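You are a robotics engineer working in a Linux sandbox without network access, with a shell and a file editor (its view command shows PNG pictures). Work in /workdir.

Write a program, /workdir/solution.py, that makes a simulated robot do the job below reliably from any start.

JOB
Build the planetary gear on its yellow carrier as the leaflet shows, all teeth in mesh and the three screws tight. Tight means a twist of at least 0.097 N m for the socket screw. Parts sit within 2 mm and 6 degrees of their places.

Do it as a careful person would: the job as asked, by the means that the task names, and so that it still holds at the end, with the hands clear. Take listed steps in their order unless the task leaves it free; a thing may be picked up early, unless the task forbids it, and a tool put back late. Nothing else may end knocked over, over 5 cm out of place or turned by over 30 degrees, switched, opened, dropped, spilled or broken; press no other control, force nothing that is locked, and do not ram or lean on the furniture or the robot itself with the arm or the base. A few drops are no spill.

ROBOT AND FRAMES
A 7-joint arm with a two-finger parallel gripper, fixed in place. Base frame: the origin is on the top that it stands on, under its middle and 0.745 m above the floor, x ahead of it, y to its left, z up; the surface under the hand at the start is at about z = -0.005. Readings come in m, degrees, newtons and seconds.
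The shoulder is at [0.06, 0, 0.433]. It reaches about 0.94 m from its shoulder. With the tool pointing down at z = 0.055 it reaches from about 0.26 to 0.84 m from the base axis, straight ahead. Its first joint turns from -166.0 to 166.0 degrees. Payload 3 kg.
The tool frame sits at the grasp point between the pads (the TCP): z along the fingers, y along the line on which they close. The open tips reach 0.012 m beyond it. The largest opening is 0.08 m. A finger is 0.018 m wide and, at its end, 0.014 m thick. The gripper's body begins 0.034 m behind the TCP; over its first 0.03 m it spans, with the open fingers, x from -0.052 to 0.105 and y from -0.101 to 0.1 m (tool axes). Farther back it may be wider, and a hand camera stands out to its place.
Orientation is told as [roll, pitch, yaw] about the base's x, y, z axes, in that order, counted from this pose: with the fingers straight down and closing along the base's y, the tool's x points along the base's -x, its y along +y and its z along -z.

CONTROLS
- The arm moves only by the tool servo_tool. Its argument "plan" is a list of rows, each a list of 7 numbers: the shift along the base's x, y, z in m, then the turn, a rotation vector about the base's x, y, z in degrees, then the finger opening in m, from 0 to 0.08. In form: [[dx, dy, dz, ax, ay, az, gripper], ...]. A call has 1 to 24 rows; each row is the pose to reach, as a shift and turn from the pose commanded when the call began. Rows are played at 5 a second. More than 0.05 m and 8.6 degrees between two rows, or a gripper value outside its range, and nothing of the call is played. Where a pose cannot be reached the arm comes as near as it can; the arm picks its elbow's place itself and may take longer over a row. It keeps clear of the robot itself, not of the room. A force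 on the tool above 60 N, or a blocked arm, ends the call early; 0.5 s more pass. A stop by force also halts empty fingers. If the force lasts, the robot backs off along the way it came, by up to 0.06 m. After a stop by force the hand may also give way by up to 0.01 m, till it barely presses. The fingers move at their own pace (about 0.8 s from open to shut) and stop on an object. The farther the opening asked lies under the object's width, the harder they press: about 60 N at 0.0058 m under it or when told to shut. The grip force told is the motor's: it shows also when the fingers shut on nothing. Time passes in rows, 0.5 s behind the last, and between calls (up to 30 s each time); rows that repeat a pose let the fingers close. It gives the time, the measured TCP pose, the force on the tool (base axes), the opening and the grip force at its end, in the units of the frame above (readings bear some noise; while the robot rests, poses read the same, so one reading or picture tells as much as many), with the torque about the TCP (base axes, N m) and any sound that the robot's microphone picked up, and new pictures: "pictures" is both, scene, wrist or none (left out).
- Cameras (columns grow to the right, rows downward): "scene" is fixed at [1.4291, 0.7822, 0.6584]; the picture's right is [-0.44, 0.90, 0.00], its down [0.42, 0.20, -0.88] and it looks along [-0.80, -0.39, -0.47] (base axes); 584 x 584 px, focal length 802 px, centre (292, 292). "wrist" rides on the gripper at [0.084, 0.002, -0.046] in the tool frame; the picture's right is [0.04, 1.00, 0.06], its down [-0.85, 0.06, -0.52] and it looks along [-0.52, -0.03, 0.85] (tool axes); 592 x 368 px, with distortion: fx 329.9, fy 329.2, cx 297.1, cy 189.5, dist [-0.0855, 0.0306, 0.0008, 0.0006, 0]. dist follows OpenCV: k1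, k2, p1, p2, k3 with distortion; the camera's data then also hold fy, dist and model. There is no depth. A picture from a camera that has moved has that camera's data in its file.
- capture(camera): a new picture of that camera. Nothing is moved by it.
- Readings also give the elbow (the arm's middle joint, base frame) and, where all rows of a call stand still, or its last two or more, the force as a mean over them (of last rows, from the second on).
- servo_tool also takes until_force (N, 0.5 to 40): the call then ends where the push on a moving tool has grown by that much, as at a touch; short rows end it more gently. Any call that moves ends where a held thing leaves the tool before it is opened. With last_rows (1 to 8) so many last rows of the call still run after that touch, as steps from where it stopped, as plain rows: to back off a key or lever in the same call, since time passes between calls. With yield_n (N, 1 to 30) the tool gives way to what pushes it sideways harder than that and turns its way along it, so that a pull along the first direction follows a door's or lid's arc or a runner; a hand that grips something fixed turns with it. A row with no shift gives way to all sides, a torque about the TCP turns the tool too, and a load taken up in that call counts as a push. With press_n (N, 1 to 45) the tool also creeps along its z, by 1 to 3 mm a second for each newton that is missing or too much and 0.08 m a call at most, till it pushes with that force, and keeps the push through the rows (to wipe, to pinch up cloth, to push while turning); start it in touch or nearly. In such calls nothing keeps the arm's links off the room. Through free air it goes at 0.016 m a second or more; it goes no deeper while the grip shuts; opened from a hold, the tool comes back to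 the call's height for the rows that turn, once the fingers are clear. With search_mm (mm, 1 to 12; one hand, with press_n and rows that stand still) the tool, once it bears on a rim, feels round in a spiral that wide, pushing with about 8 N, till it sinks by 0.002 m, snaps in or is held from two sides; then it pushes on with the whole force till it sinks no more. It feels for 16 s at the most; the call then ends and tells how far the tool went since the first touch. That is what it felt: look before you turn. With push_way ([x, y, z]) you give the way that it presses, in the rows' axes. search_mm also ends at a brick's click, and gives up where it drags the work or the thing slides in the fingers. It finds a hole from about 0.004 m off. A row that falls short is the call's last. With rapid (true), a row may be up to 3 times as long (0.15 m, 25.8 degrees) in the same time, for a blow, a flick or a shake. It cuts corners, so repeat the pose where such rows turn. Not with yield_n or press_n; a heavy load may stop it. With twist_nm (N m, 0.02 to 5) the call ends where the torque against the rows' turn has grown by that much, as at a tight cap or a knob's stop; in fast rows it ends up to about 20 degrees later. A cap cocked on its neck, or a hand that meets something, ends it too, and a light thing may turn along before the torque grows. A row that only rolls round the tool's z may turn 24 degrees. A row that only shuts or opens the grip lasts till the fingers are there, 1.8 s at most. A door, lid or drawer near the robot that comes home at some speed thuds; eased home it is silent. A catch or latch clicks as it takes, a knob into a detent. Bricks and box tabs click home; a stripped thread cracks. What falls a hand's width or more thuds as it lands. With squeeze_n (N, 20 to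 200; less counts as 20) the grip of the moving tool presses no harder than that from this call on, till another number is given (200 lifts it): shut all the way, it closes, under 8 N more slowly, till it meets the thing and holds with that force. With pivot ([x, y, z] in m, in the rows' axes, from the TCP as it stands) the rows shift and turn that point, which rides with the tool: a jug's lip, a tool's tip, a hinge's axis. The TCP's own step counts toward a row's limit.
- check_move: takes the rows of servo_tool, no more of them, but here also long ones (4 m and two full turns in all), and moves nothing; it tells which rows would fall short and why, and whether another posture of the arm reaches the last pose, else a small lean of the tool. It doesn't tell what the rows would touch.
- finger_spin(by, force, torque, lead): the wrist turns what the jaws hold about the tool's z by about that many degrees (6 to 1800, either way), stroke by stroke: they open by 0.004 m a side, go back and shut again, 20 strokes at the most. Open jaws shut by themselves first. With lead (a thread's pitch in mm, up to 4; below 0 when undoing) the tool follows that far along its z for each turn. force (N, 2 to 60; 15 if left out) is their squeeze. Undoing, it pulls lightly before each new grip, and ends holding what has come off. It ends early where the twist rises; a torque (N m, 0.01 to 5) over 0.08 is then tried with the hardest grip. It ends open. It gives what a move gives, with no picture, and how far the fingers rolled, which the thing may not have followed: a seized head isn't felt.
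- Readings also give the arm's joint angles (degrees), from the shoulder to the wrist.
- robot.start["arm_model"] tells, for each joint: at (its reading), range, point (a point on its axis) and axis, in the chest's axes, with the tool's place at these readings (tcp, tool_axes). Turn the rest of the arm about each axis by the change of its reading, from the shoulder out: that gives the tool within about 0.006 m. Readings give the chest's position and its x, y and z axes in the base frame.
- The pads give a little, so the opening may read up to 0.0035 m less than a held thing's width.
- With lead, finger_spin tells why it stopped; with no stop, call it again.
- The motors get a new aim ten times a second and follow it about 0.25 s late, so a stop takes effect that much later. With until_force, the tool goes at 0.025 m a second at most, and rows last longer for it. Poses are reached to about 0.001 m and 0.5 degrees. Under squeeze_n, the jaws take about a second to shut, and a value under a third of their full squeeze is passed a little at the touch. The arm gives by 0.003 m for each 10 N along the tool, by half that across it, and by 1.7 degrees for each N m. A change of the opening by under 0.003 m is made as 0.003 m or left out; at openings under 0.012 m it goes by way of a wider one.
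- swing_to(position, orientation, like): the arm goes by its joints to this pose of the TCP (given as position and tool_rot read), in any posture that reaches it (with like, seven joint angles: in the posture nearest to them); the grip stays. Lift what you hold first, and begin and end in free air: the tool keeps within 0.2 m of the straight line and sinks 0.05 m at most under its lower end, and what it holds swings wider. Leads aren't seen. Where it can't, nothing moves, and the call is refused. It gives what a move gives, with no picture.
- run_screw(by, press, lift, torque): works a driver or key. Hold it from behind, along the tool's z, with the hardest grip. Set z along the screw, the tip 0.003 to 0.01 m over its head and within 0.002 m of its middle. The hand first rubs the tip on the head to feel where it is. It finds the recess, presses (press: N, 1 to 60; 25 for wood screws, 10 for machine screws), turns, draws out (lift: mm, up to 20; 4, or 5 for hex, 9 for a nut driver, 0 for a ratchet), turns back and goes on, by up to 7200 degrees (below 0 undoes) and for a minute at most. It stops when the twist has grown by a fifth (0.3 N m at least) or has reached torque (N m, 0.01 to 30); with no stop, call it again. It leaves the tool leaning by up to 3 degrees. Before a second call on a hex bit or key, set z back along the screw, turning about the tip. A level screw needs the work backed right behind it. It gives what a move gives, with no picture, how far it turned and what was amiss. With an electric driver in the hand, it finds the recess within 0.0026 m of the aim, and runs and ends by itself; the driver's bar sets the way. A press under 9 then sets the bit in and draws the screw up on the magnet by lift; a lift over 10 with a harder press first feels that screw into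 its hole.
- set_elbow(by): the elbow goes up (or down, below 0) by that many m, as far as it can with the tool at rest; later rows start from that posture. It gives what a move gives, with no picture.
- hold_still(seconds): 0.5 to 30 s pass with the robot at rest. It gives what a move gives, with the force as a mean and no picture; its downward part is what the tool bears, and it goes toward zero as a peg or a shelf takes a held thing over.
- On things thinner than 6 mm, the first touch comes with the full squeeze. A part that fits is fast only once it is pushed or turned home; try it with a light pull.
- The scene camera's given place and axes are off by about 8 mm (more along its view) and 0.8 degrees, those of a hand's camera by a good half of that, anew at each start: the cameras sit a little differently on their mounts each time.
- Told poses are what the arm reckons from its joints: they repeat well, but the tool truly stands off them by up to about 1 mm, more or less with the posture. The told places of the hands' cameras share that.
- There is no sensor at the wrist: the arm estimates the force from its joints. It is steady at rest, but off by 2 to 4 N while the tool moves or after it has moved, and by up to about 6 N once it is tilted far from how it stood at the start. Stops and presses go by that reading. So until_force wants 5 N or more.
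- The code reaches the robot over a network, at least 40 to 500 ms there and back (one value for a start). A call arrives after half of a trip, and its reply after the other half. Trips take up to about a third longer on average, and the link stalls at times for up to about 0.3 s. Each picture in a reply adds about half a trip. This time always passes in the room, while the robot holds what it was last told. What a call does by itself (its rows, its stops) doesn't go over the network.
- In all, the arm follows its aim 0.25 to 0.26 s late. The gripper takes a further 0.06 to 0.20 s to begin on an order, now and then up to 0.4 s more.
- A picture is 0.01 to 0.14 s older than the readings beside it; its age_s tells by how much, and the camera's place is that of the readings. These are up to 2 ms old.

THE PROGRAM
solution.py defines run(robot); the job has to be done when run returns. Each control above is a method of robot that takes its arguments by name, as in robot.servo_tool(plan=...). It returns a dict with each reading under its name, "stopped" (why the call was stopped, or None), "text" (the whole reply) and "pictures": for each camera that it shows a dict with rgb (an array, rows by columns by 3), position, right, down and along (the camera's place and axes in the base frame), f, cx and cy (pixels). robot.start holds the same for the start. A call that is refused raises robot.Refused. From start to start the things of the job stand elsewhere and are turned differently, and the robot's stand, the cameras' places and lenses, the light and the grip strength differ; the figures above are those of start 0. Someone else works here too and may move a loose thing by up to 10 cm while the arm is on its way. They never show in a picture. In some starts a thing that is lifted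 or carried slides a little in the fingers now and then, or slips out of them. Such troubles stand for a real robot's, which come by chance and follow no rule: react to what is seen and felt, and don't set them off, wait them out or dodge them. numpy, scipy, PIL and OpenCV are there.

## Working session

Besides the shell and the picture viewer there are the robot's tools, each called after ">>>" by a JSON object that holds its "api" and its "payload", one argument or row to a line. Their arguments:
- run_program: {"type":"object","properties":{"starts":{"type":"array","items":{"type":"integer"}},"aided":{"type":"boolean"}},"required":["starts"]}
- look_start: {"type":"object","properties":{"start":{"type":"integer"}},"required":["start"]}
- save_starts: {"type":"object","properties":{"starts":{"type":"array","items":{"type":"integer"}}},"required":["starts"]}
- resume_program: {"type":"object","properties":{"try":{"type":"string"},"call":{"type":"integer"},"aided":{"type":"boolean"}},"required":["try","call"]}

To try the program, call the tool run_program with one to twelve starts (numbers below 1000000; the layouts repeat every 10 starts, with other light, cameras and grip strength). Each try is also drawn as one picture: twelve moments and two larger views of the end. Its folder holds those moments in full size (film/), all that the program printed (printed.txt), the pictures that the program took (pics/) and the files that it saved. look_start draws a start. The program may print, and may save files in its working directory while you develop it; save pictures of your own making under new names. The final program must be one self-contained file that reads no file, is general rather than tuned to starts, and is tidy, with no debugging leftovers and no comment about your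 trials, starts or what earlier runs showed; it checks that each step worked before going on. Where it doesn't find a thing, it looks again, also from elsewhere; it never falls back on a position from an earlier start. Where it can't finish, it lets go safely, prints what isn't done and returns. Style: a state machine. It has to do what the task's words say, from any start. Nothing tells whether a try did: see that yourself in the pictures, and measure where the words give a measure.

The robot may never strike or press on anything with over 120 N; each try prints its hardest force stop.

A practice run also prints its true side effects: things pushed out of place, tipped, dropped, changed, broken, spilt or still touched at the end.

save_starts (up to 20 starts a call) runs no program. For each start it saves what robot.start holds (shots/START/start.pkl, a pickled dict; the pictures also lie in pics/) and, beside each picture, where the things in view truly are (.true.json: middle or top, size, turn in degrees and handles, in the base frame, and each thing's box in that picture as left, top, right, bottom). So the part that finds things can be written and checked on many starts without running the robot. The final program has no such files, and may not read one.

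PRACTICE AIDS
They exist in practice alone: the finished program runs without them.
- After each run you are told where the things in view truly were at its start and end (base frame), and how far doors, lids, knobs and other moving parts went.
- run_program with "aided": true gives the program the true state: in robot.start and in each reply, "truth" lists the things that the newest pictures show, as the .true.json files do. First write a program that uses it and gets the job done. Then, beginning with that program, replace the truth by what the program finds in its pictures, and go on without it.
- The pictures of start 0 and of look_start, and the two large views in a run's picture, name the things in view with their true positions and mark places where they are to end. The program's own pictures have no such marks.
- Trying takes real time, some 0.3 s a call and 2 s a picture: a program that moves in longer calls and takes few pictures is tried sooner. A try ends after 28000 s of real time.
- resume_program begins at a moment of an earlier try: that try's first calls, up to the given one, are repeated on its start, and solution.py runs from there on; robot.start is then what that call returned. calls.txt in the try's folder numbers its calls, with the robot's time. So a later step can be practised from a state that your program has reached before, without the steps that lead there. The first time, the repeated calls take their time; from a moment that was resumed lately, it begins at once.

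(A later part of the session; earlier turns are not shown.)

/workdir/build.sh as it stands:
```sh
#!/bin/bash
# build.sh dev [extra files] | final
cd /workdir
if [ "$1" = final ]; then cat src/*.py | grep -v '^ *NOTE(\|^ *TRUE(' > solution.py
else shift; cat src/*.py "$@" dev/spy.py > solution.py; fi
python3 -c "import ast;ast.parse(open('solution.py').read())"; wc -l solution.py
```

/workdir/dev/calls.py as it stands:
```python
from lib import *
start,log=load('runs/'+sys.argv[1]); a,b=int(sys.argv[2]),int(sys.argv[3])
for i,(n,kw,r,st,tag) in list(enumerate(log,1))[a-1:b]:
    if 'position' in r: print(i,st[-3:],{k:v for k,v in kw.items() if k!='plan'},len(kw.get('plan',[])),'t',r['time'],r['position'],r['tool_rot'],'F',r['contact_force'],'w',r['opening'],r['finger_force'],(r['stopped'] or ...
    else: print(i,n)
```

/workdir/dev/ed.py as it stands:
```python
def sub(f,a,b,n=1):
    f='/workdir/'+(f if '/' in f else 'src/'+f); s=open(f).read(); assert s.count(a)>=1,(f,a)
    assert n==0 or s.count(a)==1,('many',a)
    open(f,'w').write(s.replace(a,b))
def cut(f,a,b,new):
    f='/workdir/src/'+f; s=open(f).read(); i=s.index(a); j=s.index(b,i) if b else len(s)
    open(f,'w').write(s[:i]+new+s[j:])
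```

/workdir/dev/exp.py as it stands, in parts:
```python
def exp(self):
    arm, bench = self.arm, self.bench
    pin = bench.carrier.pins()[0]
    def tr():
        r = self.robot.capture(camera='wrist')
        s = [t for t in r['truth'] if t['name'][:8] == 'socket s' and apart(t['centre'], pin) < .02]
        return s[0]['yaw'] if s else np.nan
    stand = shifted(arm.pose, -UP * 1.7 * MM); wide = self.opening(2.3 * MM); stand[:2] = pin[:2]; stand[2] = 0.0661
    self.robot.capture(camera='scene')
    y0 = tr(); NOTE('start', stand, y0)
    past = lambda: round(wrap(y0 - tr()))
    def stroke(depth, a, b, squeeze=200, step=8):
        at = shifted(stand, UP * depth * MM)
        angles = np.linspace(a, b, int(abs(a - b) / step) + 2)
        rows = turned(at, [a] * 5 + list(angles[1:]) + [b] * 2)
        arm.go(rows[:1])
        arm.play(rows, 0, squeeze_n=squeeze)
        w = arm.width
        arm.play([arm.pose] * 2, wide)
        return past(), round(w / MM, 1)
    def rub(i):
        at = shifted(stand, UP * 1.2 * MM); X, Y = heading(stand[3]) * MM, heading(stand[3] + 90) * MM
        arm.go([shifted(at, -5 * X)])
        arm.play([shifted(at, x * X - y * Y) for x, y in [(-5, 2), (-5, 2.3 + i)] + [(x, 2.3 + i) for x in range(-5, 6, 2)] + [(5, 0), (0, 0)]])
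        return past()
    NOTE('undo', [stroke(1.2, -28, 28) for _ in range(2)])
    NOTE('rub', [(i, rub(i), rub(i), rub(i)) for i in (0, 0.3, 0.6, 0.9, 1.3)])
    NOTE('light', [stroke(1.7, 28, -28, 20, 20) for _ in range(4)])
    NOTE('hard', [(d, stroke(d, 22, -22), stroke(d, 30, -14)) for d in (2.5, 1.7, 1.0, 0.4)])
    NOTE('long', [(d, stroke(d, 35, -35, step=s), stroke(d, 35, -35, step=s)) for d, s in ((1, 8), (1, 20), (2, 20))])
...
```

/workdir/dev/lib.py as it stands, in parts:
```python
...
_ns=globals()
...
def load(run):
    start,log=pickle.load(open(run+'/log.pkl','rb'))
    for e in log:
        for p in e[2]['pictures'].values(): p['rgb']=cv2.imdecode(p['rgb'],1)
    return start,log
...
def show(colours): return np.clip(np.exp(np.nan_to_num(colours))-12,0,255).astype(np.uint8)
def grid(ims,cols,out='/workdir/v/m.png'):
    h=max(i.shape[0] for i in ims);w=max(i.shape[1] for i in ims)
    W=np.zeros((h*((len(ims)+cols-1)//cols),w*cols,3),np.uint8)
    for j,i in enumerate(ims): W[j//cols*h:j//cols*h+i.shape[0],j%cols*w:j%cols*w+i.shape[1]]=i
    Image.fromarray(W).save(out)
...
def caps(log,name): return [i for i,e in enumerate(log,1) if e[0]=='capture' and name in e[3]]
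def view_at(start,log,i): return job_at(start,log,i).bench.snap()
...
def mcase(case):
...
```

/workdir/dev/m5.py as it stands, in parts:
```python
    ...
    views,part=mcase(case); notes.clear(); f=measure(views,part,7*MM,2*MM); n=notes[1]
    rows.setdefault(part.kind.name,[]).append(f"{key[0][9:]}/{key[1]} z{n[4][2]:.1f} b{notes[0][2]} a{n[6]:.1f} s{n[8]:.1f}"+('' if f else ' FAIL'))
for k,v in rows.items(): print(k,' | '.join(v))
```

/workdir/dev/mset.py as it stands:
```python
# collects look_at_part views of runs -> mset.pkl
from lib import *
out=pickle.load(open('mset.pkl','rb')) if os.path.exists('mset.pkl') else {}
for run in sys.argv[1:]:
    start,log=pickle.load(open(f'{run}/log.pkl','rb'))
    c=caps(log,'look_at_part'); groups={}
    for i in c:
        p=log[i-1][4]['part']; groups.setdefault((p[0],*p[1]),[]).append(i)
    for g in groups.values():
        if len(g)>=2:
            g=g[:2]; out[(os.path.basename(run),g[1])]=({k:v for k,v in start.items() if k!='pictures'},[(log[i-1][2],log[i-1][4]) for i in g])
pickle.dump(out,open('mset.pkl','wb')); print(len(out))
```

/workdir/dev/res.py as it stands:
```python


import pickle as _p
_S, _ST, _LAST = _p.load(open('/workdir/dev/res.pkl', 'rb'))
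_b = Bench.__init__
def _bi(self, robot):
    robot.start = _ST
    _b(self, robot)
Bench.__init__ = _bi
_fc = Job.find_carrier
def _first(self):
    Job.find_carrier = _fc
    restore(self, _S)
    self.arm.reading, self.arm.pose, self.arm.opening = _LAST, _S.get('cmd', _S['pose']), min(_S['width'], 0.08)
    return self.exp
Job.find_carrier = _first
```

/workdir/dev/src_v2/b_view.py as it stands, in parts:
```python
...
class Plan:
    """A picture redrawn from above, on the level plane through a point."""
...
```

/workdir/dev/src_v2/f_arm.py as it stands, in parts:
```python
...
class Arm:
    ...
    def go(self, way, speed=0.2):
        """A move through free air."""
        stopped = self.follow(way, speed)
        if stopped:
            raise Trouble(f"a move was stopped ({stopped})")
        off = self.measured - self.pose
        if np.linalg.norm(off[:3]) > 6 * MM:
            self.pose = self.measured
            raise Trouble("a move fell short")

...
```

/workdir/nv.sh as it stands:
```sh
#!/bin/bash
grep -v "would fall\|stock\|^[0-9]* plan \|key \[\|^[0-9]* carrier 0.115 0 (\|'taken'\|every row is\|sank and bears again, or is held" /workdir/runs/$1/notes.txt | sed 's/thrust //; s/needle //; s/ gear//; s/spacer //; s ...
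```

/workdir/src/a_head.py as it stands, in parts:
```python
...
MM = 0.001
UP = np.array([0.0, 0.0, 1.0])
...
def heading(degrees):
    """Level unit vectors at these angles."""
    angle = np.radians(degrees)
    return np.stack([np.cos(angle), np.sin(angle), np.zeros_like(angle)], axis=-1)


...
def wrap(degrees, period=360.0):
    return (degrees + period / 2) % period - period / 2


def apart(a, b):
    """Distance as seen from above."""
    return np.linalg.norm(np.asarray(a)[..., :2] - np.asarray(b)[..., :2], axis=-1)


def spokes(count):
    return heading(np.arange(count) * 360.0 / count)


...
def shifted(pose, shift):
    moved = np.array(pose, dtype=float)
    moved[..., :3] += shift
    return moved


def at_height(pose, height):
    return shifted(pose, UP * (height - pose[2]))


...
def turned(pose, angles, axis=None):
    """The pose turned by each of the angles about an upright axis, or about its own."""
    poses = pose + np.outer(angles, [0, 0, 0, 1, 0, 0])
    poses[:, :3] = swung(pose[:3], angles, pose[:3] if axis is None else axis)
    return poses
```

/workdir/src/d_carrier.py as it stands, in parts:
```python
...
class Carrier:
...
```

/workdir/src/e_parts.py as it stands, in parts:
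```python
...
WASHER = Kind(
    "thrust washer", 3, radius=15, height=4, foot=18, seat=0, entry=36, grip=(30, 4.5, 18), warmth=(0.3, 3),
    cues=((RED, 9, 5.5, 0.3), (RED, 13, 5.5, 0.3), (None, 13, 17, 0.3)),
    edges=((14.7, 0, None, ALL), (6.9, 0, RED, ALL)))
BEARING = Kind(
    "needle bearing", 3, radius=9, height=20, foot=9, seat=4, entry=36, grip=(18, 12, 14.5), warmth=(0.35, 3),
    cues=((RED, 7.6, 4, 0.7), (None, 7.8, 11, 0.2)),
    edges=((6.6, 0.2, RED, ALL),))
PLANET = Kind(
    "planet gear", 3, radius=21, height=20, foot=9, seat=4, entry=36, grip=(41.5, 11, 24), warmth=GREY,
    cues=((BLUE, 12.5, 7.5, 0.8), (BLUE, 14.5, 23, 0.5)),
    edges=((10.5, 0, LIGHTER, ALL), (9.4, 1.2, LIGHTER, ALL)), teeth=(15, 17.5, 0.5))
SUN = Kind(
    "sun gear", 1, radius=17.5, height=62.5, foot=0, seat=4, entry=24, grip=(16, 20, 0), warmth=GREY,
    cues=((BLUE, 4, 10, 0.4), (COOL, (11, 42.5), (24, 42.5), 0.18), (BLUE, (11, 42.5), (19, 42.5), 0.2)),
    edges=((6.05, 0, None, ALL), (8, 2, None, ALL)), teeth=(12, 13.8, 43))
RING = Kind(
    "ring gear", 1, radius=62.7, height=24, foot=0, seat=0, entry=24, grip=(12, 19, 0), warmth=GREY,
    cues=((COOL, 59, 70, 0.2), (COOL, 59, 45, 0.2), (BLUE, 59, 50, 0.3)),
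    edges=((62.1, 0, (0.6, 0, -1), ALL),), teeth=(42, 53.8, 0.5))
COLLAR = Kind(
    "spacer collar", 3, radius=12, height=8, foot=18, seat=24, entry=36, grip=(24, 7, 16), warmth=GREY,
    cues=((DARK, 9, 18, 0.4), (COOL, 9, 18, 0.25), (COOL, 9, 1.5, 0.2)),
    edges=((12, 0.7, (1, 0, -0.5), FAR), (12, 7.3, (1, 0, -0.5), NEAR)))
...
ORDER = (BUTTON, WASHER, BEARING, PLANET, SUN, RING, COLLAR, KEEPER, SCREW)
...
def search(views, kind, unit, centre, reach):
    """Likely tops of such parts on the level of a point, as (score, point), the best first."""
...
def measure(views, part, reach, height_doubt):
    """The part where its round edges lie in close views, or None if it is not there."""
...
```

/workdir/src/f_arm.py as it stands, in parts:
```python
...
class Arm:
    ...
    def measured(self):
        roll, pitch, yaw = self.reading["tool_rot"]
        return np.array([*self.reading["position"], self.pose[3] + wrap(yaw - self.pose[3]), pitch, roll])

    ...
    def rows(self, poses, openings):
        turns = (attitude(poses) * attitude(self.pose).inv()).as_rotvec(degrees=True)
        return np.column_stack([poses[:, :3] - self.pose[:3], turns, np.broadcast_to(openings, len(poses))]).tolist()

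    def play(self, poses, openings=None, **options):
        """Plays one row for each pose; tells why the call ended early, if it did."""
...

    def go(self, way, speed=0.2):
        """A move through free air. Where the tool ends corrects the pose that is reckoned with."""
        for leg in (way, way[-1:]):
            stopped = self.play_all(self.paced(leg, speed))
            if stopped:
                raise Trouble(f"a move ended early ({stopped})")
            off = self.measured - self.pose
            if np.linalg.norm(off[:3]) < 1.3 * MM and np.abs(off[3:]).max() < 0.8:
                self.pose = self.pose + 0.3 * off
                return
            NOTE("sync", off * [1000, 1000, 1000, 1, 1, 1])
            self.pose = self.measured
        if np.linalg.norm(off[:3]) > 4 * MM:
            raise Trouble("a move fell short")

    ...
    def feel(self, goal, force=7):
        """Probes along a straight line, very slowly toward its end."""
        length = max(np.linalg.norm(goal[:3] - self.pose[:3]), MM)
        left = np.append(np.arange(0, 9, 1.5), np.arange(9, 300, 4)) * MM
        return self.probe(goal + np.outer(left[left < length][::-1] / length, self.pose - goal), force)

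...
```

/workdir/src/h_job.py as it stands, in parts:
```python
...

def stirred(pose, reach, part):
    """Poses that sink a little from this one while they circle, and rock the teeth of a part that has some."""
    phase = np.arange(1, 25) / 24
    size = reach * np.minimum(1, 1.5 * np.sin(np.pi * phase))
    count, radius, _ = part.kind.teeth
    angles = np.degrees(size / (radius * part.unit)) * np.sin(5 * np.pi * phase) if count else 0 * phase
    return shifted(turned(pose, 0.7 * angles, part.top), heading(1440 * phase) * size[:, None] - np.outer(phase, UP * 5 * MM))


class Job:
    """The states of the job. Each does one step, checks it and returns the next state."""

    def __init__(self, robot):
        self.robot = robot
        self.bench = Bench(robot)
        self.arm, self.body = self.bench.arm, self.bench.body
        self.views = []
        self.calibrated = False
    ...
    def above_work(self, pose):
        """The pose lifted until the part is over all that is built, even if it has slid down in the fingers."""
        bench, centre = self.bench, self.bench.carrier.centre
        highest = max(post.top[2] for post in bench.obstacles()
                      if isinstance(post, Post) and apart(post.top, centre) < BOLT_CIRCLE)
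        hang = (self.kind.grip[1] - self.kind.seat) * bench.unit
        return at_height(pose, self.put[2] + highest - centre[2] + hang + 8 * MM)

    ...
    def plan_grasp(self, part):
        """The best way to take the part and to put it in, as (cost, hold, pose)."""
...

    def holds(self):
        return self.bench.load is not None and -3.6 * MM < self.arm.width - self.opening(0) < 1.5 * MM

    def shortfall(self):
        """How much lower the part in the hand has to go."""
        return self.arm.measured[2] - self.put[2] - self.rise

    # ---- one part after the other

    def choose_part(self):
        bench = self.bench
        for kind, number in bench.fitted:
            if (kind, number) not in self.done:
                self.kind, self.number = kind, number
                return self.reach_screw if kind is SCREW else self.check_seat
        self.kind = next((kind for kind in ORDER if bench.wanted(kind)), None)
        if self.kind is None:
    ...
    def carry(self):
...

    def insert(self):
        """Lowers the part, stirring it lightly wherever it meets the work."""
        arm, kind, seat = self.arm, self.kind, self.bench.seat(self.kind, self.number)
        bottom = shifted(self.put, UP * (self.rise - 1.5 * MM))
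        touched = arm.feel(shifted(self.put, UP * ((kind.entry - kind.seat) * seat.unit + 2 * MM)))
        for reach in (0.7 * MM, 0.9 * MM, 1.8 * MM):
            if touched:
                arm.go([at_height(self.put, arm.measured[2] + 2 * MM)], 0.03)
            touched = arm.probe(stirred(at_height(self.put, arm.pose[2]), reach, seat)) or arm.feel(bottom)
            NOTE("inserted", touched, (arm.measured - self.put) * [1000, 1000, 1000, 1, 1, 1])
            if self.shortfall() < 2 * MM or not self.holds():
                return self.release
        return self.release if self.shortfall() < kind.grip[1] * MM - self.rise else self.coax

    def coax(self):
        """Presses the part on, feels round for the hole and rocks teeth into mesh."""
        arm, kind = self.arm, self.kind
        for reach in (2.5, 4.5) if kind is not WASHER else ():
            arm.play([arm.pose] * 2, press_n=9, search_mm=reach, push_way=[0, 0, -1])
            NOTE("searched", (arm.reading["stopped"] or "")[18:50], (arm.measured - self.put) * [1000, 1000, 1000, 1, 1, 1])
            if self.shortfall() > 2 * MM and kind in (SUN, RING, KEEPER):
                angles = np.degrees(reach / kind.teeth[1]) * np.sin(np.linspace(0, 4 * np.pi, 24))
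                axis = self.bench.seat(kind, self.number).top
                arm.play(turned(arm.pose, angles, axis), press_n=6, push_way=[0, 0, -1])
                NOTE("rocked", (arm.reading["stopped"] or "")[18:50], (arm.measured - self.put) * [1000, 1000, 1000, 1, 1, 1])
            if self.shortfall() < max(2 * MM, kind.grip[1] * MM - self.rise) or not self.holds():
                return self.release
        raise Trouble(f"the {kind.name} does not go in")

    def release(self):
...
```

```bash
cd /workdir && python3 - <<'E'
s=open('dev/exp.py').read()
s=s.replace('''    past = lambda: round(wrap(y0 - tr()))
''','''    def past():
        for a in (None, 28, -22, 10, -10, 40):
            if a is not None: arm.go(turned(shifted(stand, UP * 1.2 * MM), [a]))
            y = tr()
            if y == y: return round(wrap(y0 - y))
''')
open('dev/exp.py','w').write(s)
E
./build.sh dev dev/res.py dev/exp.py
```

```text
1800 solution.py
```

>>> {"api": "resume_program", "payload": {
  "try": "022_start34",
  "call": 840,
  "aided": true
}}

```text
start 34: the program ran to its end; ended at 1761 s after 143 calls; force stops 0; side effects: none; picture: runs/025_start34/film.png
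truly, at the start (base frame, m): thrust washer middle [0.434, 0.045, 0.015], turned -127.0 degrees; thrust washer middle [0.392, 0.08, 0.015], turned 46.0 degrees; thrust washer middle [0.351, 0.114, 0.015], turned 81.0 degrees; needle bearing middle [0.402, 0.018, 0.014], turned 70.0 degrees; needle bearing middle [0.364, 0.021, 0.014], turned 128.0 degrees; needle bearing middle [0.311, 0.086, 0.014], turned -155.0 degrees; planet gear middle [0.363, -0.037, 0.014], turned -116.0 degrees; planet gear middle [0.325, 0.002, 0.014], turned 134.0 degrees; planet gear middle [0.275, 0.022, 0.014], turned 133.0 degrees; spacer collar middle [0.321, -0.093, 0.017], turned -57.0 degrees; spacer collar middle [0.279, -0.059, 0.017], turned 51.0 degrees; spacer collar middle [0.237, -0.025, 0.017], turned 51.0 degrees; thrust button middle [0.298, 0.263, -0.001], turned 58.0 degrees; sun gear middle [0.374, 0.208, 0.025], turned 26.0 degrees; ring gear middle [0.715, 0.386, 0.007], turned 54.0 degrees; keeper plate middle [0.599, 0.468, 0.006], turned 68.0 degrees
truly, at the end (base frame, m): thrust washer middle [0.441, 0.292, 0.016], turned -127.0 degrees; thrust washer middle [0.442, 0.347, 0.016], turned 44.0 degrees; planet gear middle [0.489, 0.318, 0.028], turned -146.0 degrees; planet gear middle [0.443, 0.346, 0.028], turned 143.0 degrees; planet gear middle [0.441, 0.292, 0.028], turned 143.0 degrees; spacer collar middle [0.49, 0.318, 0.041], turned -23.0 degrees; spacer collar middle [0.442, 0.347, 0.041], turned 13.0 degrees; spacer collar middle [0.441, 0.292, 0.041], turned 55.0 degrees; sun gear middle [0.458, 0.319, 0.047], turned 29.0 degrees; ring gear middle [0.458, 0.319, 0.026], turned 80.0 degrees; keeper plate middle [0.454, 0.326, 0.056], turned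 28.0 degrees; socket screw middle [0.689, 0.551, 0.014], turned 42.0 degrees; socket screw middle [0.662, 0.568, 0.014], turned -137.0 degrees; socket screw middle [0.489, 0.318, 0.049], turned -144.0 degrees; planet carrier middle [0.458, 0.319, 0.022], turned 28.0 degrees; leaflet middle [0.298, 0.502, 0.118], turned 47.0 degrees
Not done, because None: 3 x socket screw not tight
```

```bash
cd /workdir && grep -v "^[0-9]* !" runs/025*/notes.txt | cut -c1-400
```

```text
2 start [ 0.4891 0.3176 0.0661 -1.6 0. 0. ] -131.0
10 undo [(-56, 7.8), (-112, 7.9)]
71 rub [(0, -112, -111, -109), (0.3, -84, -66, -42), (0.6, -30, -29, -29), (0.9, -29, -29, -28), (1.3, -28, -28, -28)]
87 light [(-8, 7.2), (1, 7.5), (3, 7.8), (3, 7.5)]
119 hard [(2.5, (9, 7.6), (9, 7.6)), (1.7, (10, 7.6), (11, 7.6)), (1.0, (11, 7.9), (11, 7.9)), (0.4, (12, 7.9), (12, 7.9))]
143 long [(1, (12, 7.9), (12, 7.3)), (1, (12, 7.9), (12, 7.9)), (2, (13, 7.5), (13, 7.5))]
143 cpu 2
```

```bash
cd /workdir && ./nv.sh 022_start34 130 | awk '$1>=143 && $1<=345' | grep -v replan; ./nv.sh 022_start38 130 | awk '$1>=610 && $1<=690' | grep -v replan; cd dev; python3 mset.py ../runs/022_start34 ../runs/022_start38; cat > m4.py <<'E'
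# m4.py runprefix kindword|call ... : crops of close views
from lib import *
import lib
S=pickle.load(open('mset.pkl','rb')); ims=[]; rows=[]
notes=[]; lib._ns['NOTE']=lambda *a: notes.append(a)
for key,case in S.items():
    tag=f'{key[0][9:]}/{key[1]}'
    if not key[0].startswith(sys.argv[1]) or not any(w in case[1][0][1]['part'][0] or w==tag for w in sys.argv[2:]): continue
    views,part=mcase(case); notes.clear(); f=measure(views,part,7*MM,2*MM); n=notes[0]
    rows.append(f"{tag} z{n[4][2]:.1f} a{n[6]:.1f} s{n[8]}"+('' if f else ' FAIL'))
    for v in views:
        R=min(part.kind.edges[0][0]*1.3+4,70)*part.unit; im=show(Plan(v,n[2],R,2*R/129).colours).copy(); cv2.putText(im,tag,(1,9),0,.33,(0,255,0)); cv2.drawMarker(im,(65,65),(255,0,0),0,5)
        for q in spokes(12)*part.kind.edges[0][0]*part.unit: im[int(round(64.5+q[1]/R*64.5)),int(round(64.5+q[0]/R*64.5))]=(0,255,255)
        ims.append(im)
print(' | '.join(rows)); grid(ims[:64],8)
E
python3 m4.py 022 washer screw keeper
```

```text
143 ===== washer 1
149 measure washer [0.3514 0.1139 0.0167] moved [-0.0835 0.7046 -1.218] alike 1.0 support 1.19 0.0 1.0
153 grasped 28.6 [-0.1008 0.2119 0.0182 -0.1 -0.1 0.2 ]
155 fitting 1.168 [ 0.4427 0.3462 0.0274 -19.72 0. 0. ] 0.001
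162 inserted True [ 0.8957 -0.1331 31.71 0.2249 0.2 -0.2 ]
164 inserted True [ 1.096 0.8669 32.51 -0.1751 0.2 -0.2 ]
165 sync [ 1.096 0.7669 -0.2 -0.1751 0.2 -0.2 ]
168 inserted False [-0.2043 0.0669 0.4108 0.2249 -0.1 -0.1 ]
178 seat [0.127]
181 ===== washer 2
187 measure washer [0.3107 0.085 0.0227] moved [ 0.4826 -0.6942 4.771 ] alike 0.46 support 0.76 0.0 1.0
191 grasped 16.71 [-0.4439 0.0499 -0.0937 0.2 0.1 0. ]
191 TROUBLE the washer is not in the fingers
203 swing [ 67.7 18.9 -57.6 146.9 -149.8 -32.6 -28.5] [ 57.37 2.307 -5.455 128 -35.12 58.96 -62.17] True 0.03 0.03
207 again Carrier(centre=array([0.4572, 0.3182, 0.015 ]), turn=-1.509, scale=0.9336)
252 ===== washer 2
258 measure washer [0.4345 0.0451 0.0173] moved [ 1.085 -0.5997 -0.5673] alike 1.0 support 1.24 0.0 1.0
262 grasped 28.6 [ 0.3034 -0.2452 -0.1327 -0.3 0.1 -0.1 ]
264 fitting 1.047 [ 0.4406 0.2912 0.0274 28.49 0. 0. ] 0.001
271 inserted True [ 0.1473 -0.0282 32.36 -0.0907 0.1 -0.1 ]
273 inserted True [ 1.147 0.2718 33.26 -0.0907 0. -0.2 ]
275 inserted True [ 1.347 0.5718 33.36 -0.0907 0.1 -0.2 ]
275 TROUBLE the washer does not go in
277 sync [-0.467 1.404 -1.067 -0.0907 0. -0.2 ]
289 again Carrier(centre=array([0.4575, 0.3182, 0.0149]), turn=-1.562, scale=0.9336)
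334 ===== washer 2
340 measure washer [0.2977 0.2636 0.0003] moved [-1.072 0.3818 0.3756] alike 1.0 support 1.32 0.0 1.0
344 grasped 28.6 [ 0.2787 -0.121 -0.1668 0.2 -0.1 0. ]
610 ===== ring 0
616 measure ring [0.6388 0.1971 0.0163] moved [0.3768 1.19 1.176] alike 0.95 support 0.75 -2.6 0.75
621 grasped 12.66 [-0.4278 0.1826 -0.2418 0.1253 0.1 0.2 ]
623 fitting 2.708 [ 0.4771 0.1532 0.0437 -5.115 32. 0. ] 0.013
630 inserted True [ 0.1372 0.2 24 -0.4806 -0.2 -0.4 ]
631 sync [-1.063 0.3 -1.5 0.1194 0.2 -0.2 ]
633 inserted True [ 2.637 -0.6 24.1 -0.6806 0. -0.2 ]
634 sync [ 1.037 0.8 -2. 0.2194 0. -0.2 ]
636 inserted True [ 0.0372 0.6 24.1 0.0194 -0.2 -0.2 ]
637 searched it sank and bears again, or is h [-1.463 -0.6 1.404 -0.3806 1.1 -0.9 ]
657 seat [0.4326 0.2326 0.2326]
660 ===== collar 0
666 measure collar [ 0.3916 -0.2417 0.0166] moved [-0.5244 -1.382 -1.072] alike 1.0 support 0.93 0.0 1.0
670 grasped 22.93 [ 0.3705 0.1301 -0.058 0.2 -0.3 0.1 ]
672 fitting 0.6324 [ 0.5005 0.1091 0.0473 63.1 0. 0. ] 0.0
679 inserted True [ 0.075 -0.5377 10.63 -0.001 -0.2 -0.1 ]
681 inserted True [-0.025 -0.4377 10.53 -0.101 0. 0.1 ]
682 sync [ 0.575 1.262 -0.6 -0.101 0. 0. ]
684 inserted True [ 0.275 -0.2377 9.026 -0.001 0.2 0.4 ]
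685 searched [ 2.775 -2.738 0.2262 0.799 -0.2 -0.2 ]
687 sync [-1.6 -2.5 -2.475 -0.5 0.3 0.3 ]
168
34/116 z-1.1 a1.0 s1.38 | 34/149 z-1.2 a1.0 s1.19 | 34/187 z4.8 a0.5 s0.76 | 34/258 z-0.6 a1.0 s1.24 | 34/340 z0.4 a1.0 s1.32 | 34/748 z-0.1 a1.0 s1.0 | 34/780 z1.6 a1.0 s0.75 | 34/913 z2.7 a1.0 s0.85 | 34/1040 z2.5 a1.0 s0.85 | 38/127 z-1.5 a1.0 s1.22 | 38/160 z-0.7 a0.9 s1.29 | 38/193 z-0.8 a1.0 s1.57 | 38/879 z0.7 a1.0 s0.44 | 38/911 z0.9 a1.0 s0.88 | 38/1048 z0.7 a1.0 s0.82 | 38/1199 z1.4 a1.0 s0.74
```

View /workdir/v/m.png

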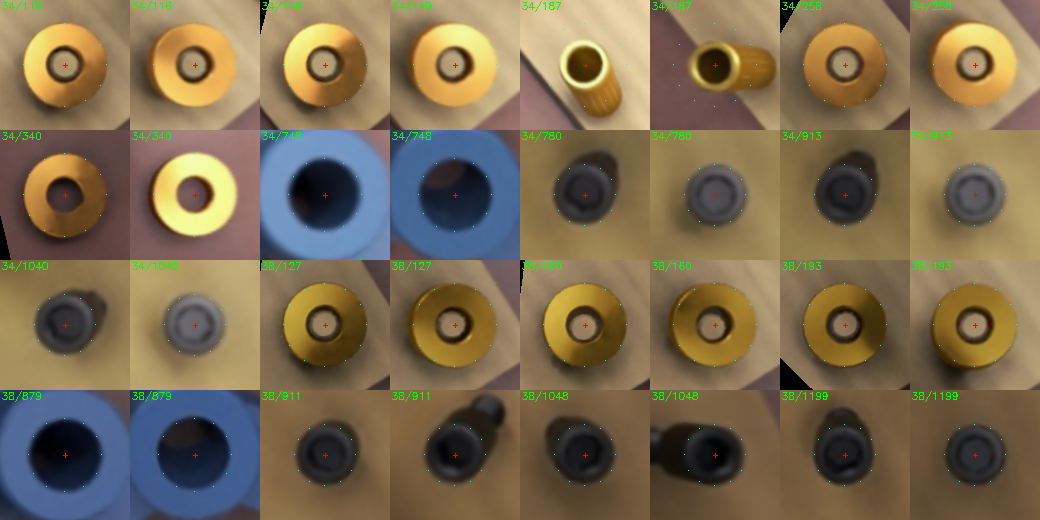

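```bash
cd /workdir && sed -i "s/print(i,st\[-3:\],/print(i,[x for x in st if x not in ('play','play_all')][-2:],/; s/(r\['stopped'\] or '')\[:50\]/(r['stopped'] or '')[11:24]/; s/'t',r\['time'\],//" dev/calls.py; (python3 dev/calls.py 022_start34 269 275; python3 dev/calls.py 022_start38 677 685;  python3 dev/calls.py 022_start38 629 633; python3 dev/calls.py 022_start38 271 275) | cut -c1-170; grep "stock.*\(washer\|bearing\)" runs/022_start34/notes.txt | head -12 | cut -c1-70
```

```text
269 ['travel', 'go'] {} 5 [0.4411, 0.2912, 0.0724] [0.2, -0.1, 28.4] F [-0.6, 1.9, 0.1] w 0.0267 32.6 
270 ['feel', 'probe'] {'until_force': 7} 7 [0.4413, 0.2906, 0.0621] [0.2, -0.1, 28.4] F [-0.8, 2.5, 1.1] w 0.0267 32.3 
271 ['insert', 'probe'] {'until_force': 7} 24 [0.4413, 0.291, 0.0586] [-0.2, 0.2, 28.4] F [-3.4, 3.2, 2.7] w 0.0267 32.5 row 19: the f
272 ['insert', 'go'] {} 3 [0.4412, 0.2917, 0.0602] [-0.3, 0.1, 28.4] F [-1.3, 1.8, 0.3] w 0.0267 32.2 
273 ['insert', 'probe'] {'until_force': 7} 24 [0.4423, 0.2913, 0.0595] [-0.3, 0.1, 28.4] F [-1.4, 2.4, 0.5] w 0.0267 32.1 row 7: the fo
274 ['insert', 'go'] {} 3 [0.4414, 0.2912, 0.0616] [-0.3, 0.1, 28.4] F [-1.3, 2.1, -0.3] w 0.0267 32.2 
275 ['insert', 'probe'] {'until_force': 7} 24 [0.4425, 0.2916, 0.0596] [-0.3, 0.2, 28.4] F [-1.1, 1.3, 0.6] w 0.0267 32.9 row 14: the f
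677 ['travel', 'go'] {} 5 [0.5011, 0.1088, 0.1026] [0.0, -0.5, 63.0] F [0.2, -0.2, 0.2] w 0.0221 37.1 
678 ['feel', 'probe'] {'until_force': 7} 15 [0.5006, 0.1093, 0.0608] [-0.1, -0.4, 63.0] F [-0.7, -0.5, -0.6] w 0.0221 37.3 
679 ['insert', 'probe'] {'until_force': 7} 24 [0.5008, 0.1084, 0.0579] [0.0, -0.5, 63.1] F [-0.6, 1.0, 1.8] w 0.0221 37.9 row 19: the f
680 ['insert', 'go'] {} 3 [0.5016, 0.1095, 0.0599] [-0.1, -0.5, 63.0] F [-1.0, -0.9, 0.5] w 0.0221 37.9 
681 ['insert', 'probe'] {'until_force': 7} 24 [0.5007, 0.1085, 0.0578] [0.2, -0.3, 63.0] F [-0.1, 0.0, 0.9] w 0.0221 37.6 row 14: the f
682 ['insert', 'go'] {} 3 [0.5013, 0.1102, 0.0592] [0.1, -0.3, 63.0] F [-0.3, -2.0, 0.5] w 0.0221 38.2 
683 ['insert', 'go'] {} 3 [0.5007, 0.109, 0.0591] [0.2, -0.3, 63.0] F [0.9, 0.9, 0.1] w 0.0221 37.2 
684 ['insert', 'probe'] {'until_force': 7} 24 [0.501, 0.1087, 0.0563] [0.5, -0.1, 63.1] F [-3.7, -1.0, -0.5] w 0.0221 37.3 row 13: the f
685 ['run', 'coax'] {'press_n': 9, 'search_mm': 2.5, 'push_way': [0, 0, -1]} 2 [0.5035, 0.1062, 0.0475] [-0.1, -0.5, 63.9] F [0.7, 4.8, 8.0] w 0.0221 37.6 
629 ['feel', 'probe'] {'until_force': 7} 21 [0.4774, 0.1532, 0.0554] [0.3, 32.1, -5.0] F [-0.6, -0.7, -2.6] w 0.0122 63.9 
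630 ['insert', 'probe'] {'until_force': 7} 24 [0.4776, 0.1536, 0.0545] [-0.2, 31.9, -5.5] F [-0.6, -0.3, 0.1] w 0.0122 63.7 row 16: the f
631 ['insert', 'go'] {} 3 [0.4764, 0.1537, 0.055] [0.0, 32.3, -4.9] F [-1.0, 0.4, -3.6] w 0.0122 63.9 
632 ['insert', 'go'] {} 3 [0.4774, 0.1529, 0.0567] [0.1, 31.6, -5.3] F [-1.1, 0.5, -3.1] w 0.0122 63.6 
633 ['insert', 'probe'] {'until_force': 7} 24 [0.4801, 0.1528, 0.0546] [0.0, 32.1, -5.7] F [-2.4, -0.9, -0.7] w 0.0122 63.5 row 20: the f
271 ['feel', 'probe'] {'until_force': 7} 9 [0.451, 0.1211, 0.0687] [-0.1, -0.1, 56.2] F [-0.8, -0.4, 0.5] w 0.0163 36.4 
272 ['insert', 'probe'] {'until_force': 7} 24 [0.451, 0.1202, 0.0663] [0.0, 0.2, 56.2] F [-1.2, -0.7, 3.6] w 0.0163 36.6 row 19: the f
273 ['insert', 'go'] {} 3 [0.4517, 0.1209, 0.0673] [0.0, 0.1, 56.2] F [-0.1, 0.4, -0.6] w 0.0163 37.0 
274 ['insert', 'go'] {} 3 [0.4511, 0.1207, 0.0683] [0.0, 0.1, 56.2] F [0.9, 0.6, 0.2] w 0.0163 36.5 
275 ['insert', 'probe'] {'until_force': 7} 24 [0.4507, 0.1204, 0.0631] [-0.1, 0.1, 56.2] F [-1.4, 0.1, 0.1] w 0.0163 37.0 
47 stock thrust washer [0.3502 0.1144 0.0179] 0.76
47 stock thrust washer [0.3927 0.0794 0.0179] 0.75
47 stock thrust washer [0.434 0.0457 0.0179] 0.35
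47 stock needle bearing [0.4015 0.0182 0.0238] 0.87
47 stock needle bearing [0.364 0.0219 0.0238] 0.86
47 stock needle bearing [0.3102 0.0857 0.0238] 0.84
77 stock thrust washer [0.3515 0.1132 0.0179] 0.86
77 stock thrust washer [0.3927 0.0794 0.0179] 0.78
77 stock thrust washer [0.3102 0.0857 0.0179] 0.36
77 stock needle bearing [0.364 0.0207 0.0238] 0.98
77 stock needle bearing [0.4015 0.0182 0.0238] 0.92
77 stock needle bearing [0.579 0.6157 0.0238] 0.38
```

```bash
cd /workdir && python3 - <<'E'
import re,glob
num=lambda s:[float(x) for x in re.findall(r'-?\d+\.?\d*(?:e-?\d+)?',s)]
for d in sorted(glob.glob('runs/016*')):
    out=[]
    for l in open(d+'/notes.txt'):
        if '=====' in l: k=l.split()[2][:2]+l.split()[3][0]
        if ' inserted' in l:
            v=num(l)[1:]; out.append(f"{k}({v[0]:.1f},{v[1]:.1f},{v[2]:.1f})" if v[2]>2.2 and 'True' in l else '.')
    print(d[-2:],' '.join(out))
E
python3 dev/pics.py 022_start34 2 1 267 289 >/dev/null; cat dev/pics.py
```

```text
20 
21 . . . . neb(-0.0,0.1,31.8) neb(-0.9,-1.9,33.4) . . . . . . spc(-0.1,0.3,11.9) spc(2.8,-0.4,12.0)
22 . . . thw(-0.2,0.0,35.4) neb(-1.9,0.3,32.9) . . . . . . . . . . kep(-0.1,-0.4,3.1) .
23 . . . . neb(1.1,-0.3,28.1) . neb(0.7,-0.3,29.0) .
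24 . . . . . neb(0.8,-0.1,29.4) neb(-0.6,0.6,28.7) plg(-1.3,-0.2,17.1) . . . . spc(0.7,0.2,10.3) . . kep(-0.6,0.2,2.3) sos(-1.6,-1.4,8.5)
25 . . thw(0.2,0.6,33.7) . . neb(-0.4,-0.1,29.5) neb(-1.6,-1.4,29.5) plg(0.2,0.2,16.1) plg(-1.9,-0.7,19.8) . . rig(0.9,-0.4,19.5) spc(0.9,-0.3,10.1) spc(0.3,-0.2,2.9)
26 . . thw(0.3,-0.0,33.1) thw(0.2,-0.5,32.6) neb(0.7,1.6,30.4) . . . . . . . . . . . .
27 thb(0.5,-0.1,2.3) . . . . . . . . . . . . . . . . .
28 
29 . . thw(-0.1,0.7,31.1) thw(0.2,0.1,31.3)
from lib import *
start,log=load('runs/'+sys.argv[1]); sc=float(sys.argv[3])
idx=[int(a) for a in sys.argv[4:]] or [i for i,e in enumerate(log,1) if 'wrist' in e[2]['pictures']]
ims=[cv2.resize(log[i-1][2]['pictures']['wrist']['rgb'],None,fx=sc,fy=sc,interpolation=cv2.INTER_AREA) for i in idx]
for i,im in zip(idx,ims): cv2.putText(im,str(i),(3,14),0,.5,(0,255,0),1)
grid(ims,int(sys.argv[2]))
```

View /workdir/v/m.png

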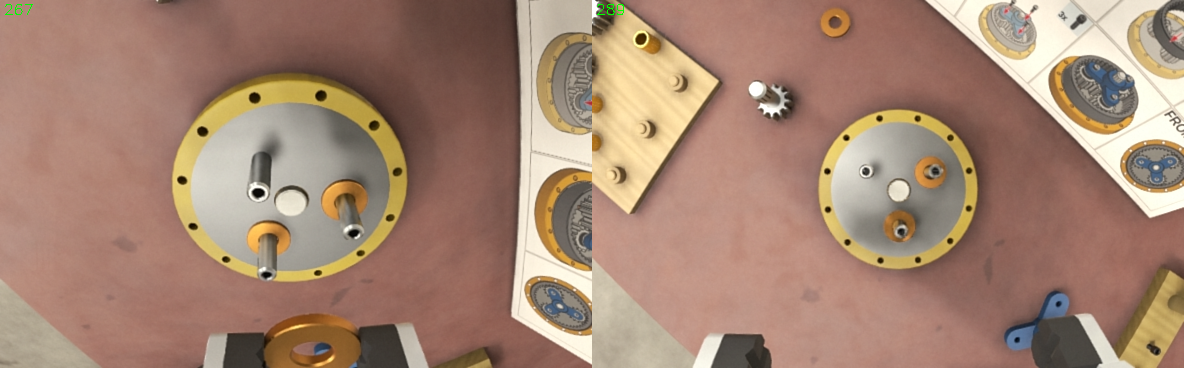

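```bash
cd /workdir && python3 - <<'E'
import sys; sys.path.insert(0,'dev')
from ed import *
cut('h_job.py','def stirred(','class Job','''def stirred(pose, reach, part):
    """Poses that press a little below this one while they circle, and rock the teeth of a part that has some."""
    phase = np.arange(1, 25) / 24
    size = reach * np.interp(phase, (0, 0.6, 0.85, 1), (0.4, 1, 1, 0))
    count, radius, _ = part.kind.teeth
    angles = np.degrees(size / (radius * part.unit)) * np.sin(4 * np.pi * phase) if count else 0 * phase
    shifts = heading(1080 * phase) * size[:, None] - np.outer(0.6 + 1.6 * phase, UP * MM)
    return shifted(turned(pose, angles, part.top), shifts)


''')
cut('h_job.py','    def insert(','    def coax(','''    def insert(self):
        """Lowers the part, stirring it lightly wherever it meets the work."""
        arm, kind, seat = self.arm, self.kind, self.bench.seat(self.kind, self.number)
        entry = shifted(self.put, UP * (kind.entry - kind.seat) * seat.unit)
        bottom = shifted(self.put, UP * (self.rise - 1.5 * MM))
        if not arm.feel(shifted(entry, UP * 4 * MM)):
            arm.recentre(0.7)
            if not arm.feel(shifted(entry, -UP * 2 * MM)):
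                arm.feel(bottom)
        NOTE("inserted", True, (arm.measured - self.put) * [1000, 1000, 1000, 1, 1, 1])
        for reach in (1.3, 1.3, 2, 2.7):
            if self.shortfall() < 2 * MM or not self.holds():
                break
            height = arm.measured[2]
            arm.play(stirred(at_height(self.put, height), reach * MM, seat))
            if arm.measured[2] < height - 1.2 * MM and self.shortfall() > 0:
                arm.feel(bottom)
            NOTE("inserted", True, (arm.measured - self.put) * [1000, 1000, 1000, 1, 1, 1])
        return self.release if self.may_be_home() else self.coax

''')
sub('h_job.py','''            if self.shortfall() < max(2 * MM, kind.grip[1] * MM - self.rise) or not self.holds():
''','''            if self.may_be_home():
''')
sub('h_job.py','''    # ---- one part after the other
''','''    def may_be_home(self):
        """Whether the part has left the fingers, or is in its seat if it has slid down in them."""
        return self.shortfall() < max(2 * MM, self.kind.grip[1] * self.bench.unit - self.rise) or not self.holds()

    # ---- one part after the other
''')
sub('f_arm.py','''                self.pose = self.pose + 0.3 * off
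''','''                self.recentre(0.3)
''')
sub('f_arm.py','''    def go(self, way''','''    def recentre(self, trust):
        """The commanded pose is not told and drifts; this draws it toward the pose that is measured."""
        self.pose = self.pose + trust * (self.measured - self.pose)

    def go(self, way''')
sub('f_arm.py','"""A move through free air. Where the tool ends corrects the pose that is reckoned with."""','"""A move through free air."""')
E
cat > dev/exp.py <<'E'


def exp(self):
    global NOTE
    arm, bench = self.arm, self.bench
    note = NOTE
    for kind, number in ((WASHER, 1), (BEARING, 0), (COLLAR, 2)):
        self.kind, self.number = kind, number
        part = [p for p in bench.loose if p.kind is kind][0]
        NOTE = lambda *a: None
        _, self.hold, self.pick = self.plan_grasp(part); self.part = part
        state = self.look_at_part
        while state != self.insert: state = state()
        for r in (0.7, 1.4):
            out = []
            for a in range(0, 360, 60):
                log = []; NOTE = lambda *a: log.append(a)
                before = bench.carrier.centre
                self.carry(); moved = apart(before, bench.carrier.centre) / MM
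                self.put = shifted(self.put, heading(self.put[3] + a) * r * MM)
                self.insert()
                out.append('(%.1f) %d:' % (moved, a) + ','.join('%.1f' % e[2][2] for e in log if e[0] == 'inserted'))
                arm.go([self.above_work(arm.pose)], 0.04)
                if not self.holds(): break
            note(kind.name, r, ' '.join(out))
        self.carry(); self.insert(); self.release()
    NOTE = note
Job.exp = exp
E
python3 dev/mkres.py 022_start34 143 exp && ./build.sh dev dev/res.py dev/exp.py
```

```text
1806 solution.py
```

>>> {"api": "resume_program", "payload": {
  "try": "022_start34",
  "call": 143
}}

```text
start 34: the program ran to its end; ended at 922 s after 443 calls; force stops 1, the hardest at 60 N; side effects: none; picture: runs/026_start34/film.png
truly, at the start (base frame, m): thrust washer middle [0.434, 0.045, 0.015], turned -127.0 degrees; thrust washer middle [0.392, 0.08, 0.015], turned 46.0 degrees; thrust washer middle [0.351, 0.114, 0.015], turned 81.0 degrees; needle bearing middle [0.402, 0.018, 0.014], turned 70.0 degrees; needle bearing middle [0.364, 0.021, 0.014], turned 128.0 degrees; needle bearing middle [0.311, 0.086, 0.014], turned -155.0 degrees; planet gear middle [0.363, -0.037, 0.014], turned -116.0 degrees; planet gear middle [0.325, 0.002, 0.014], turned 134.0 degrees; planet gear middle [0.275, 0.022, 0.014], turned 133.0 degrees; spacer collar middle [0.321, -0.093, 0.017], turned -57.0 degrees; spacer collar middle [0.279, -0.059, 0.017], turned 51.0 degrees; spacer collar middle [0.237, -0.025, 0.017], turned 51.0 degrees; thrust button middle [0.298, 0.263, -0.001], turned 58.0 degrees; sun gear middle [0.374, 0.208, 0.025], turned 26.0 degrees; ring gear middle [0.715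, 0.386, 0.007], turned 54.0 degrees; keeper plate middle [0.599, 0.468, 0.006], turned 68.0 degrees
truly, at the end (base frame, m): thrust washer middle [0.434, 0.045, 0.015], turned -127.0 degrees; thrust washer middle [0.481, 0.313, 0.016], turned 42.0 degrees; thrust washer middle [0.435, 0.344, 0.016], turned 40.0 degrees; needle bearing middle [0.402, 0.018, 0.014], turned 70.0 degrees; needle bearing middle [0.481, 0.313, 0.028], turned 120.0 degrees; needle bearing middle [0.311, 0.086, 0.014], turned -155.0 degrees; planet gear middle [0.363, -0.037, 0.014], turned -116.0 degrees; planet gear middle [0.325, 0.002, 0.014], turned 134.0 degrees; planet gear middle [0.275, 0.022, 0.014], turned 133.0 degrees; spacer collar middle [0.321, -0.093, 0.017], turned -57.0 degrees; spacer collar middle [0.431, 0.289, 0.018], turned 52.0 degrees; spacer collar middle [0.237, -0.025, 0.017], turned 51.0 degrees; thrust button middle [0.449, 0.315, 0.015], turned 48.0 degrees; sun gear middle [0.374, 0.208, 0.025], turned 26.0 degrees; ring gear middle [0.715, 0.386, 0.007], turned 54.0 degrees; keeper plate middle [0.599, 0.468, 0.006], turned 68.0 degrees
Not done, because None: 3 x thrust washer not fitted; 3 x needle bearing not fitted; 3 x planet gear not fitted; 1 x sun gear not fitted; 1 x ring gear not fitted; 3 x spacer collar not fitted; 1 x keeper plate not fitted; 3 x socket screw not tight
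```

```bash
cd /workdir && grep -v "^[0-9]* !" runs/026*/notes.txt | cut -c1-400
```

```text
71 thrust washer 0.7 (0.1) 0:0.7 (0.3) 60:0.8 (0.2) 120:0.7 (0.6) 180:0.8 (0.4) 240:0.7 (0.5) 300:0.8
127 thrust washer 1.4 (0.6) 0:0.7 (0.4) 60:32.7,0.7 (1.0) 120:32.7,0.6 (0.8) 180:0.9 (1.1) 240:0.7 (0.9) 300:0.7
219 needle bearing 0.7 (0.2) 0:28.6,27.6,21.7,20.9,18.0 (0.5) 60:17.4,15.2,14.0,-0.0 (0.5) 120:-0.0 (0.4) 180:-0.3 (0.4) 240:-0.2 (0.7) 300:-0.2
290 needle bearing 1.4 (0.4) 0:17.3,15.4,-0.0 (0.6) 60:28.7,27.9,26.9,26.0,21.3 (0.7) 120:20.3,19.1,17.9,15.6,-0.7 (1.6) 180:-0.5 (1.1) 240:-0.6 (1.1) 300:28.2,-0.7
373 spacer collar 0.7 (0.3) 0:-1.9 (0.2) 60:9.5,-0.9 (0.2) 120:-0.6 (0.5) 180:-0.6 (0.4) 240:-0.7 (0.2) 300:-1.8
433 spacer collar 1.4 (0.4) 0:8.6,-0.8 (0.4) 60:9.4,-2.1 (0.5) 120:9.4,-1.4 (0.1) 180:-0.6 (0.9) 240:-0.8 (0.8) 300:-0.8
443 cpu 13
```

```bash
cd /workdir/dev && cat > st.py <<'E'
# true and false scores of the first survey in aided runs
from lib import *
import lib; lib._ns['NOTE']=lambda *a:None
for run in sys.argv[1:]:
    start,log=load(run)
    first=next(i for i,e in enumerate(log,1) if 'look_at_part' in e[3])
    c=[i for i in caps(log,'look_down_at') if i<first]; k=caps(log,'look_at_part')[0]; s=log[k-1][4]
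    views=[]
    for i in c:
        log[i-1][4].update({x:s[x] for x in('mount','cast','carrier','leaflet')}); views.append(view_at(start,log,i))
    car=Carrier(*s['carrier']); u=car.scale*MM
    T=[(t['name'],np.array(t['centre'])) for t in start['truth']]+[(p[0],p[1]) for p in s['loose'] if 'screw' in p[0]]
    out=[]
    for kind in ORDER:
        f=search(views,kind,u,np.append(car.centre[:2],car.bench+kind.foot*MM+kind.height*u),0.55)
        tr=[];fa=[]
        for sc,p in f:
            if apart(p,car.centre)<0.08: continue
            n,q=min(T,key=lambda t:apart(t[1],p)); d=apart(q,p)
            (tr.append(sc) if n==kind.name and d<0.012 else fa.append((sc,n.split()[1 if n.split()[0] in('thrust','needle','spacer','socket') else 0][:4] if d<0.025 else '-')))
        lo=min(tr) if len(tr)>=kind.count else 0
        if lo<0.55 or fa and fa[0][0]>lo-0.3: out.append(f"{kind.name.split()[1][:5] if kind not in(SUN,RING,PLANET) else kind.name[:4]} {lo:.2f}/"+','.join(f'{a:.2f}{b}' for a,b in fa[:2]))
    print(run[-2:],' | '.join(out),flush=True)
E
(timeout 570 python3 st.py ../runs/016_start2{1,2,3,4,5} ../runs/022_start34 > /tmp/a.txt &  timeout 570 python3 st.py ../runs/016_start2{6,7,8,9} ../runs/022_start38 > /tmp/b.txt; wait); cat /tmp/a.txt /tmp/b.txt
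```

```text
21 washe 0.61/0.38bear,0.38bear | screw 0.61/0.53-,0.38-
22 washe 0.68/0.44bear,0.43coll | sun  0.42/0.28-,0.24plan | screw 0.71/0.45-,0.44coll
23 sun  0.51/0.28-,0.28plan
24 washe 0.68/0.39bear,0.37plan
25 washe 0.65/0.41bear,0.38plan | screw 0.70/0.45-,0.40coll
34 washe 0.22/0.37bear,0.36bear | screw 0.64/0.55-,0.37coll
26 washe 0.74/0.47plan,0.46plan | screw 0.83/0.83-,0.28coll
27 sun  0.61/0.33plan
28 screw 0.74/0.62-,0.44coll
29 washe 0.68/0.44bear,0.36bear | screw 0.63/0.43-,0.38coll
38 screw 0.74/0.69-,0.40coll
```

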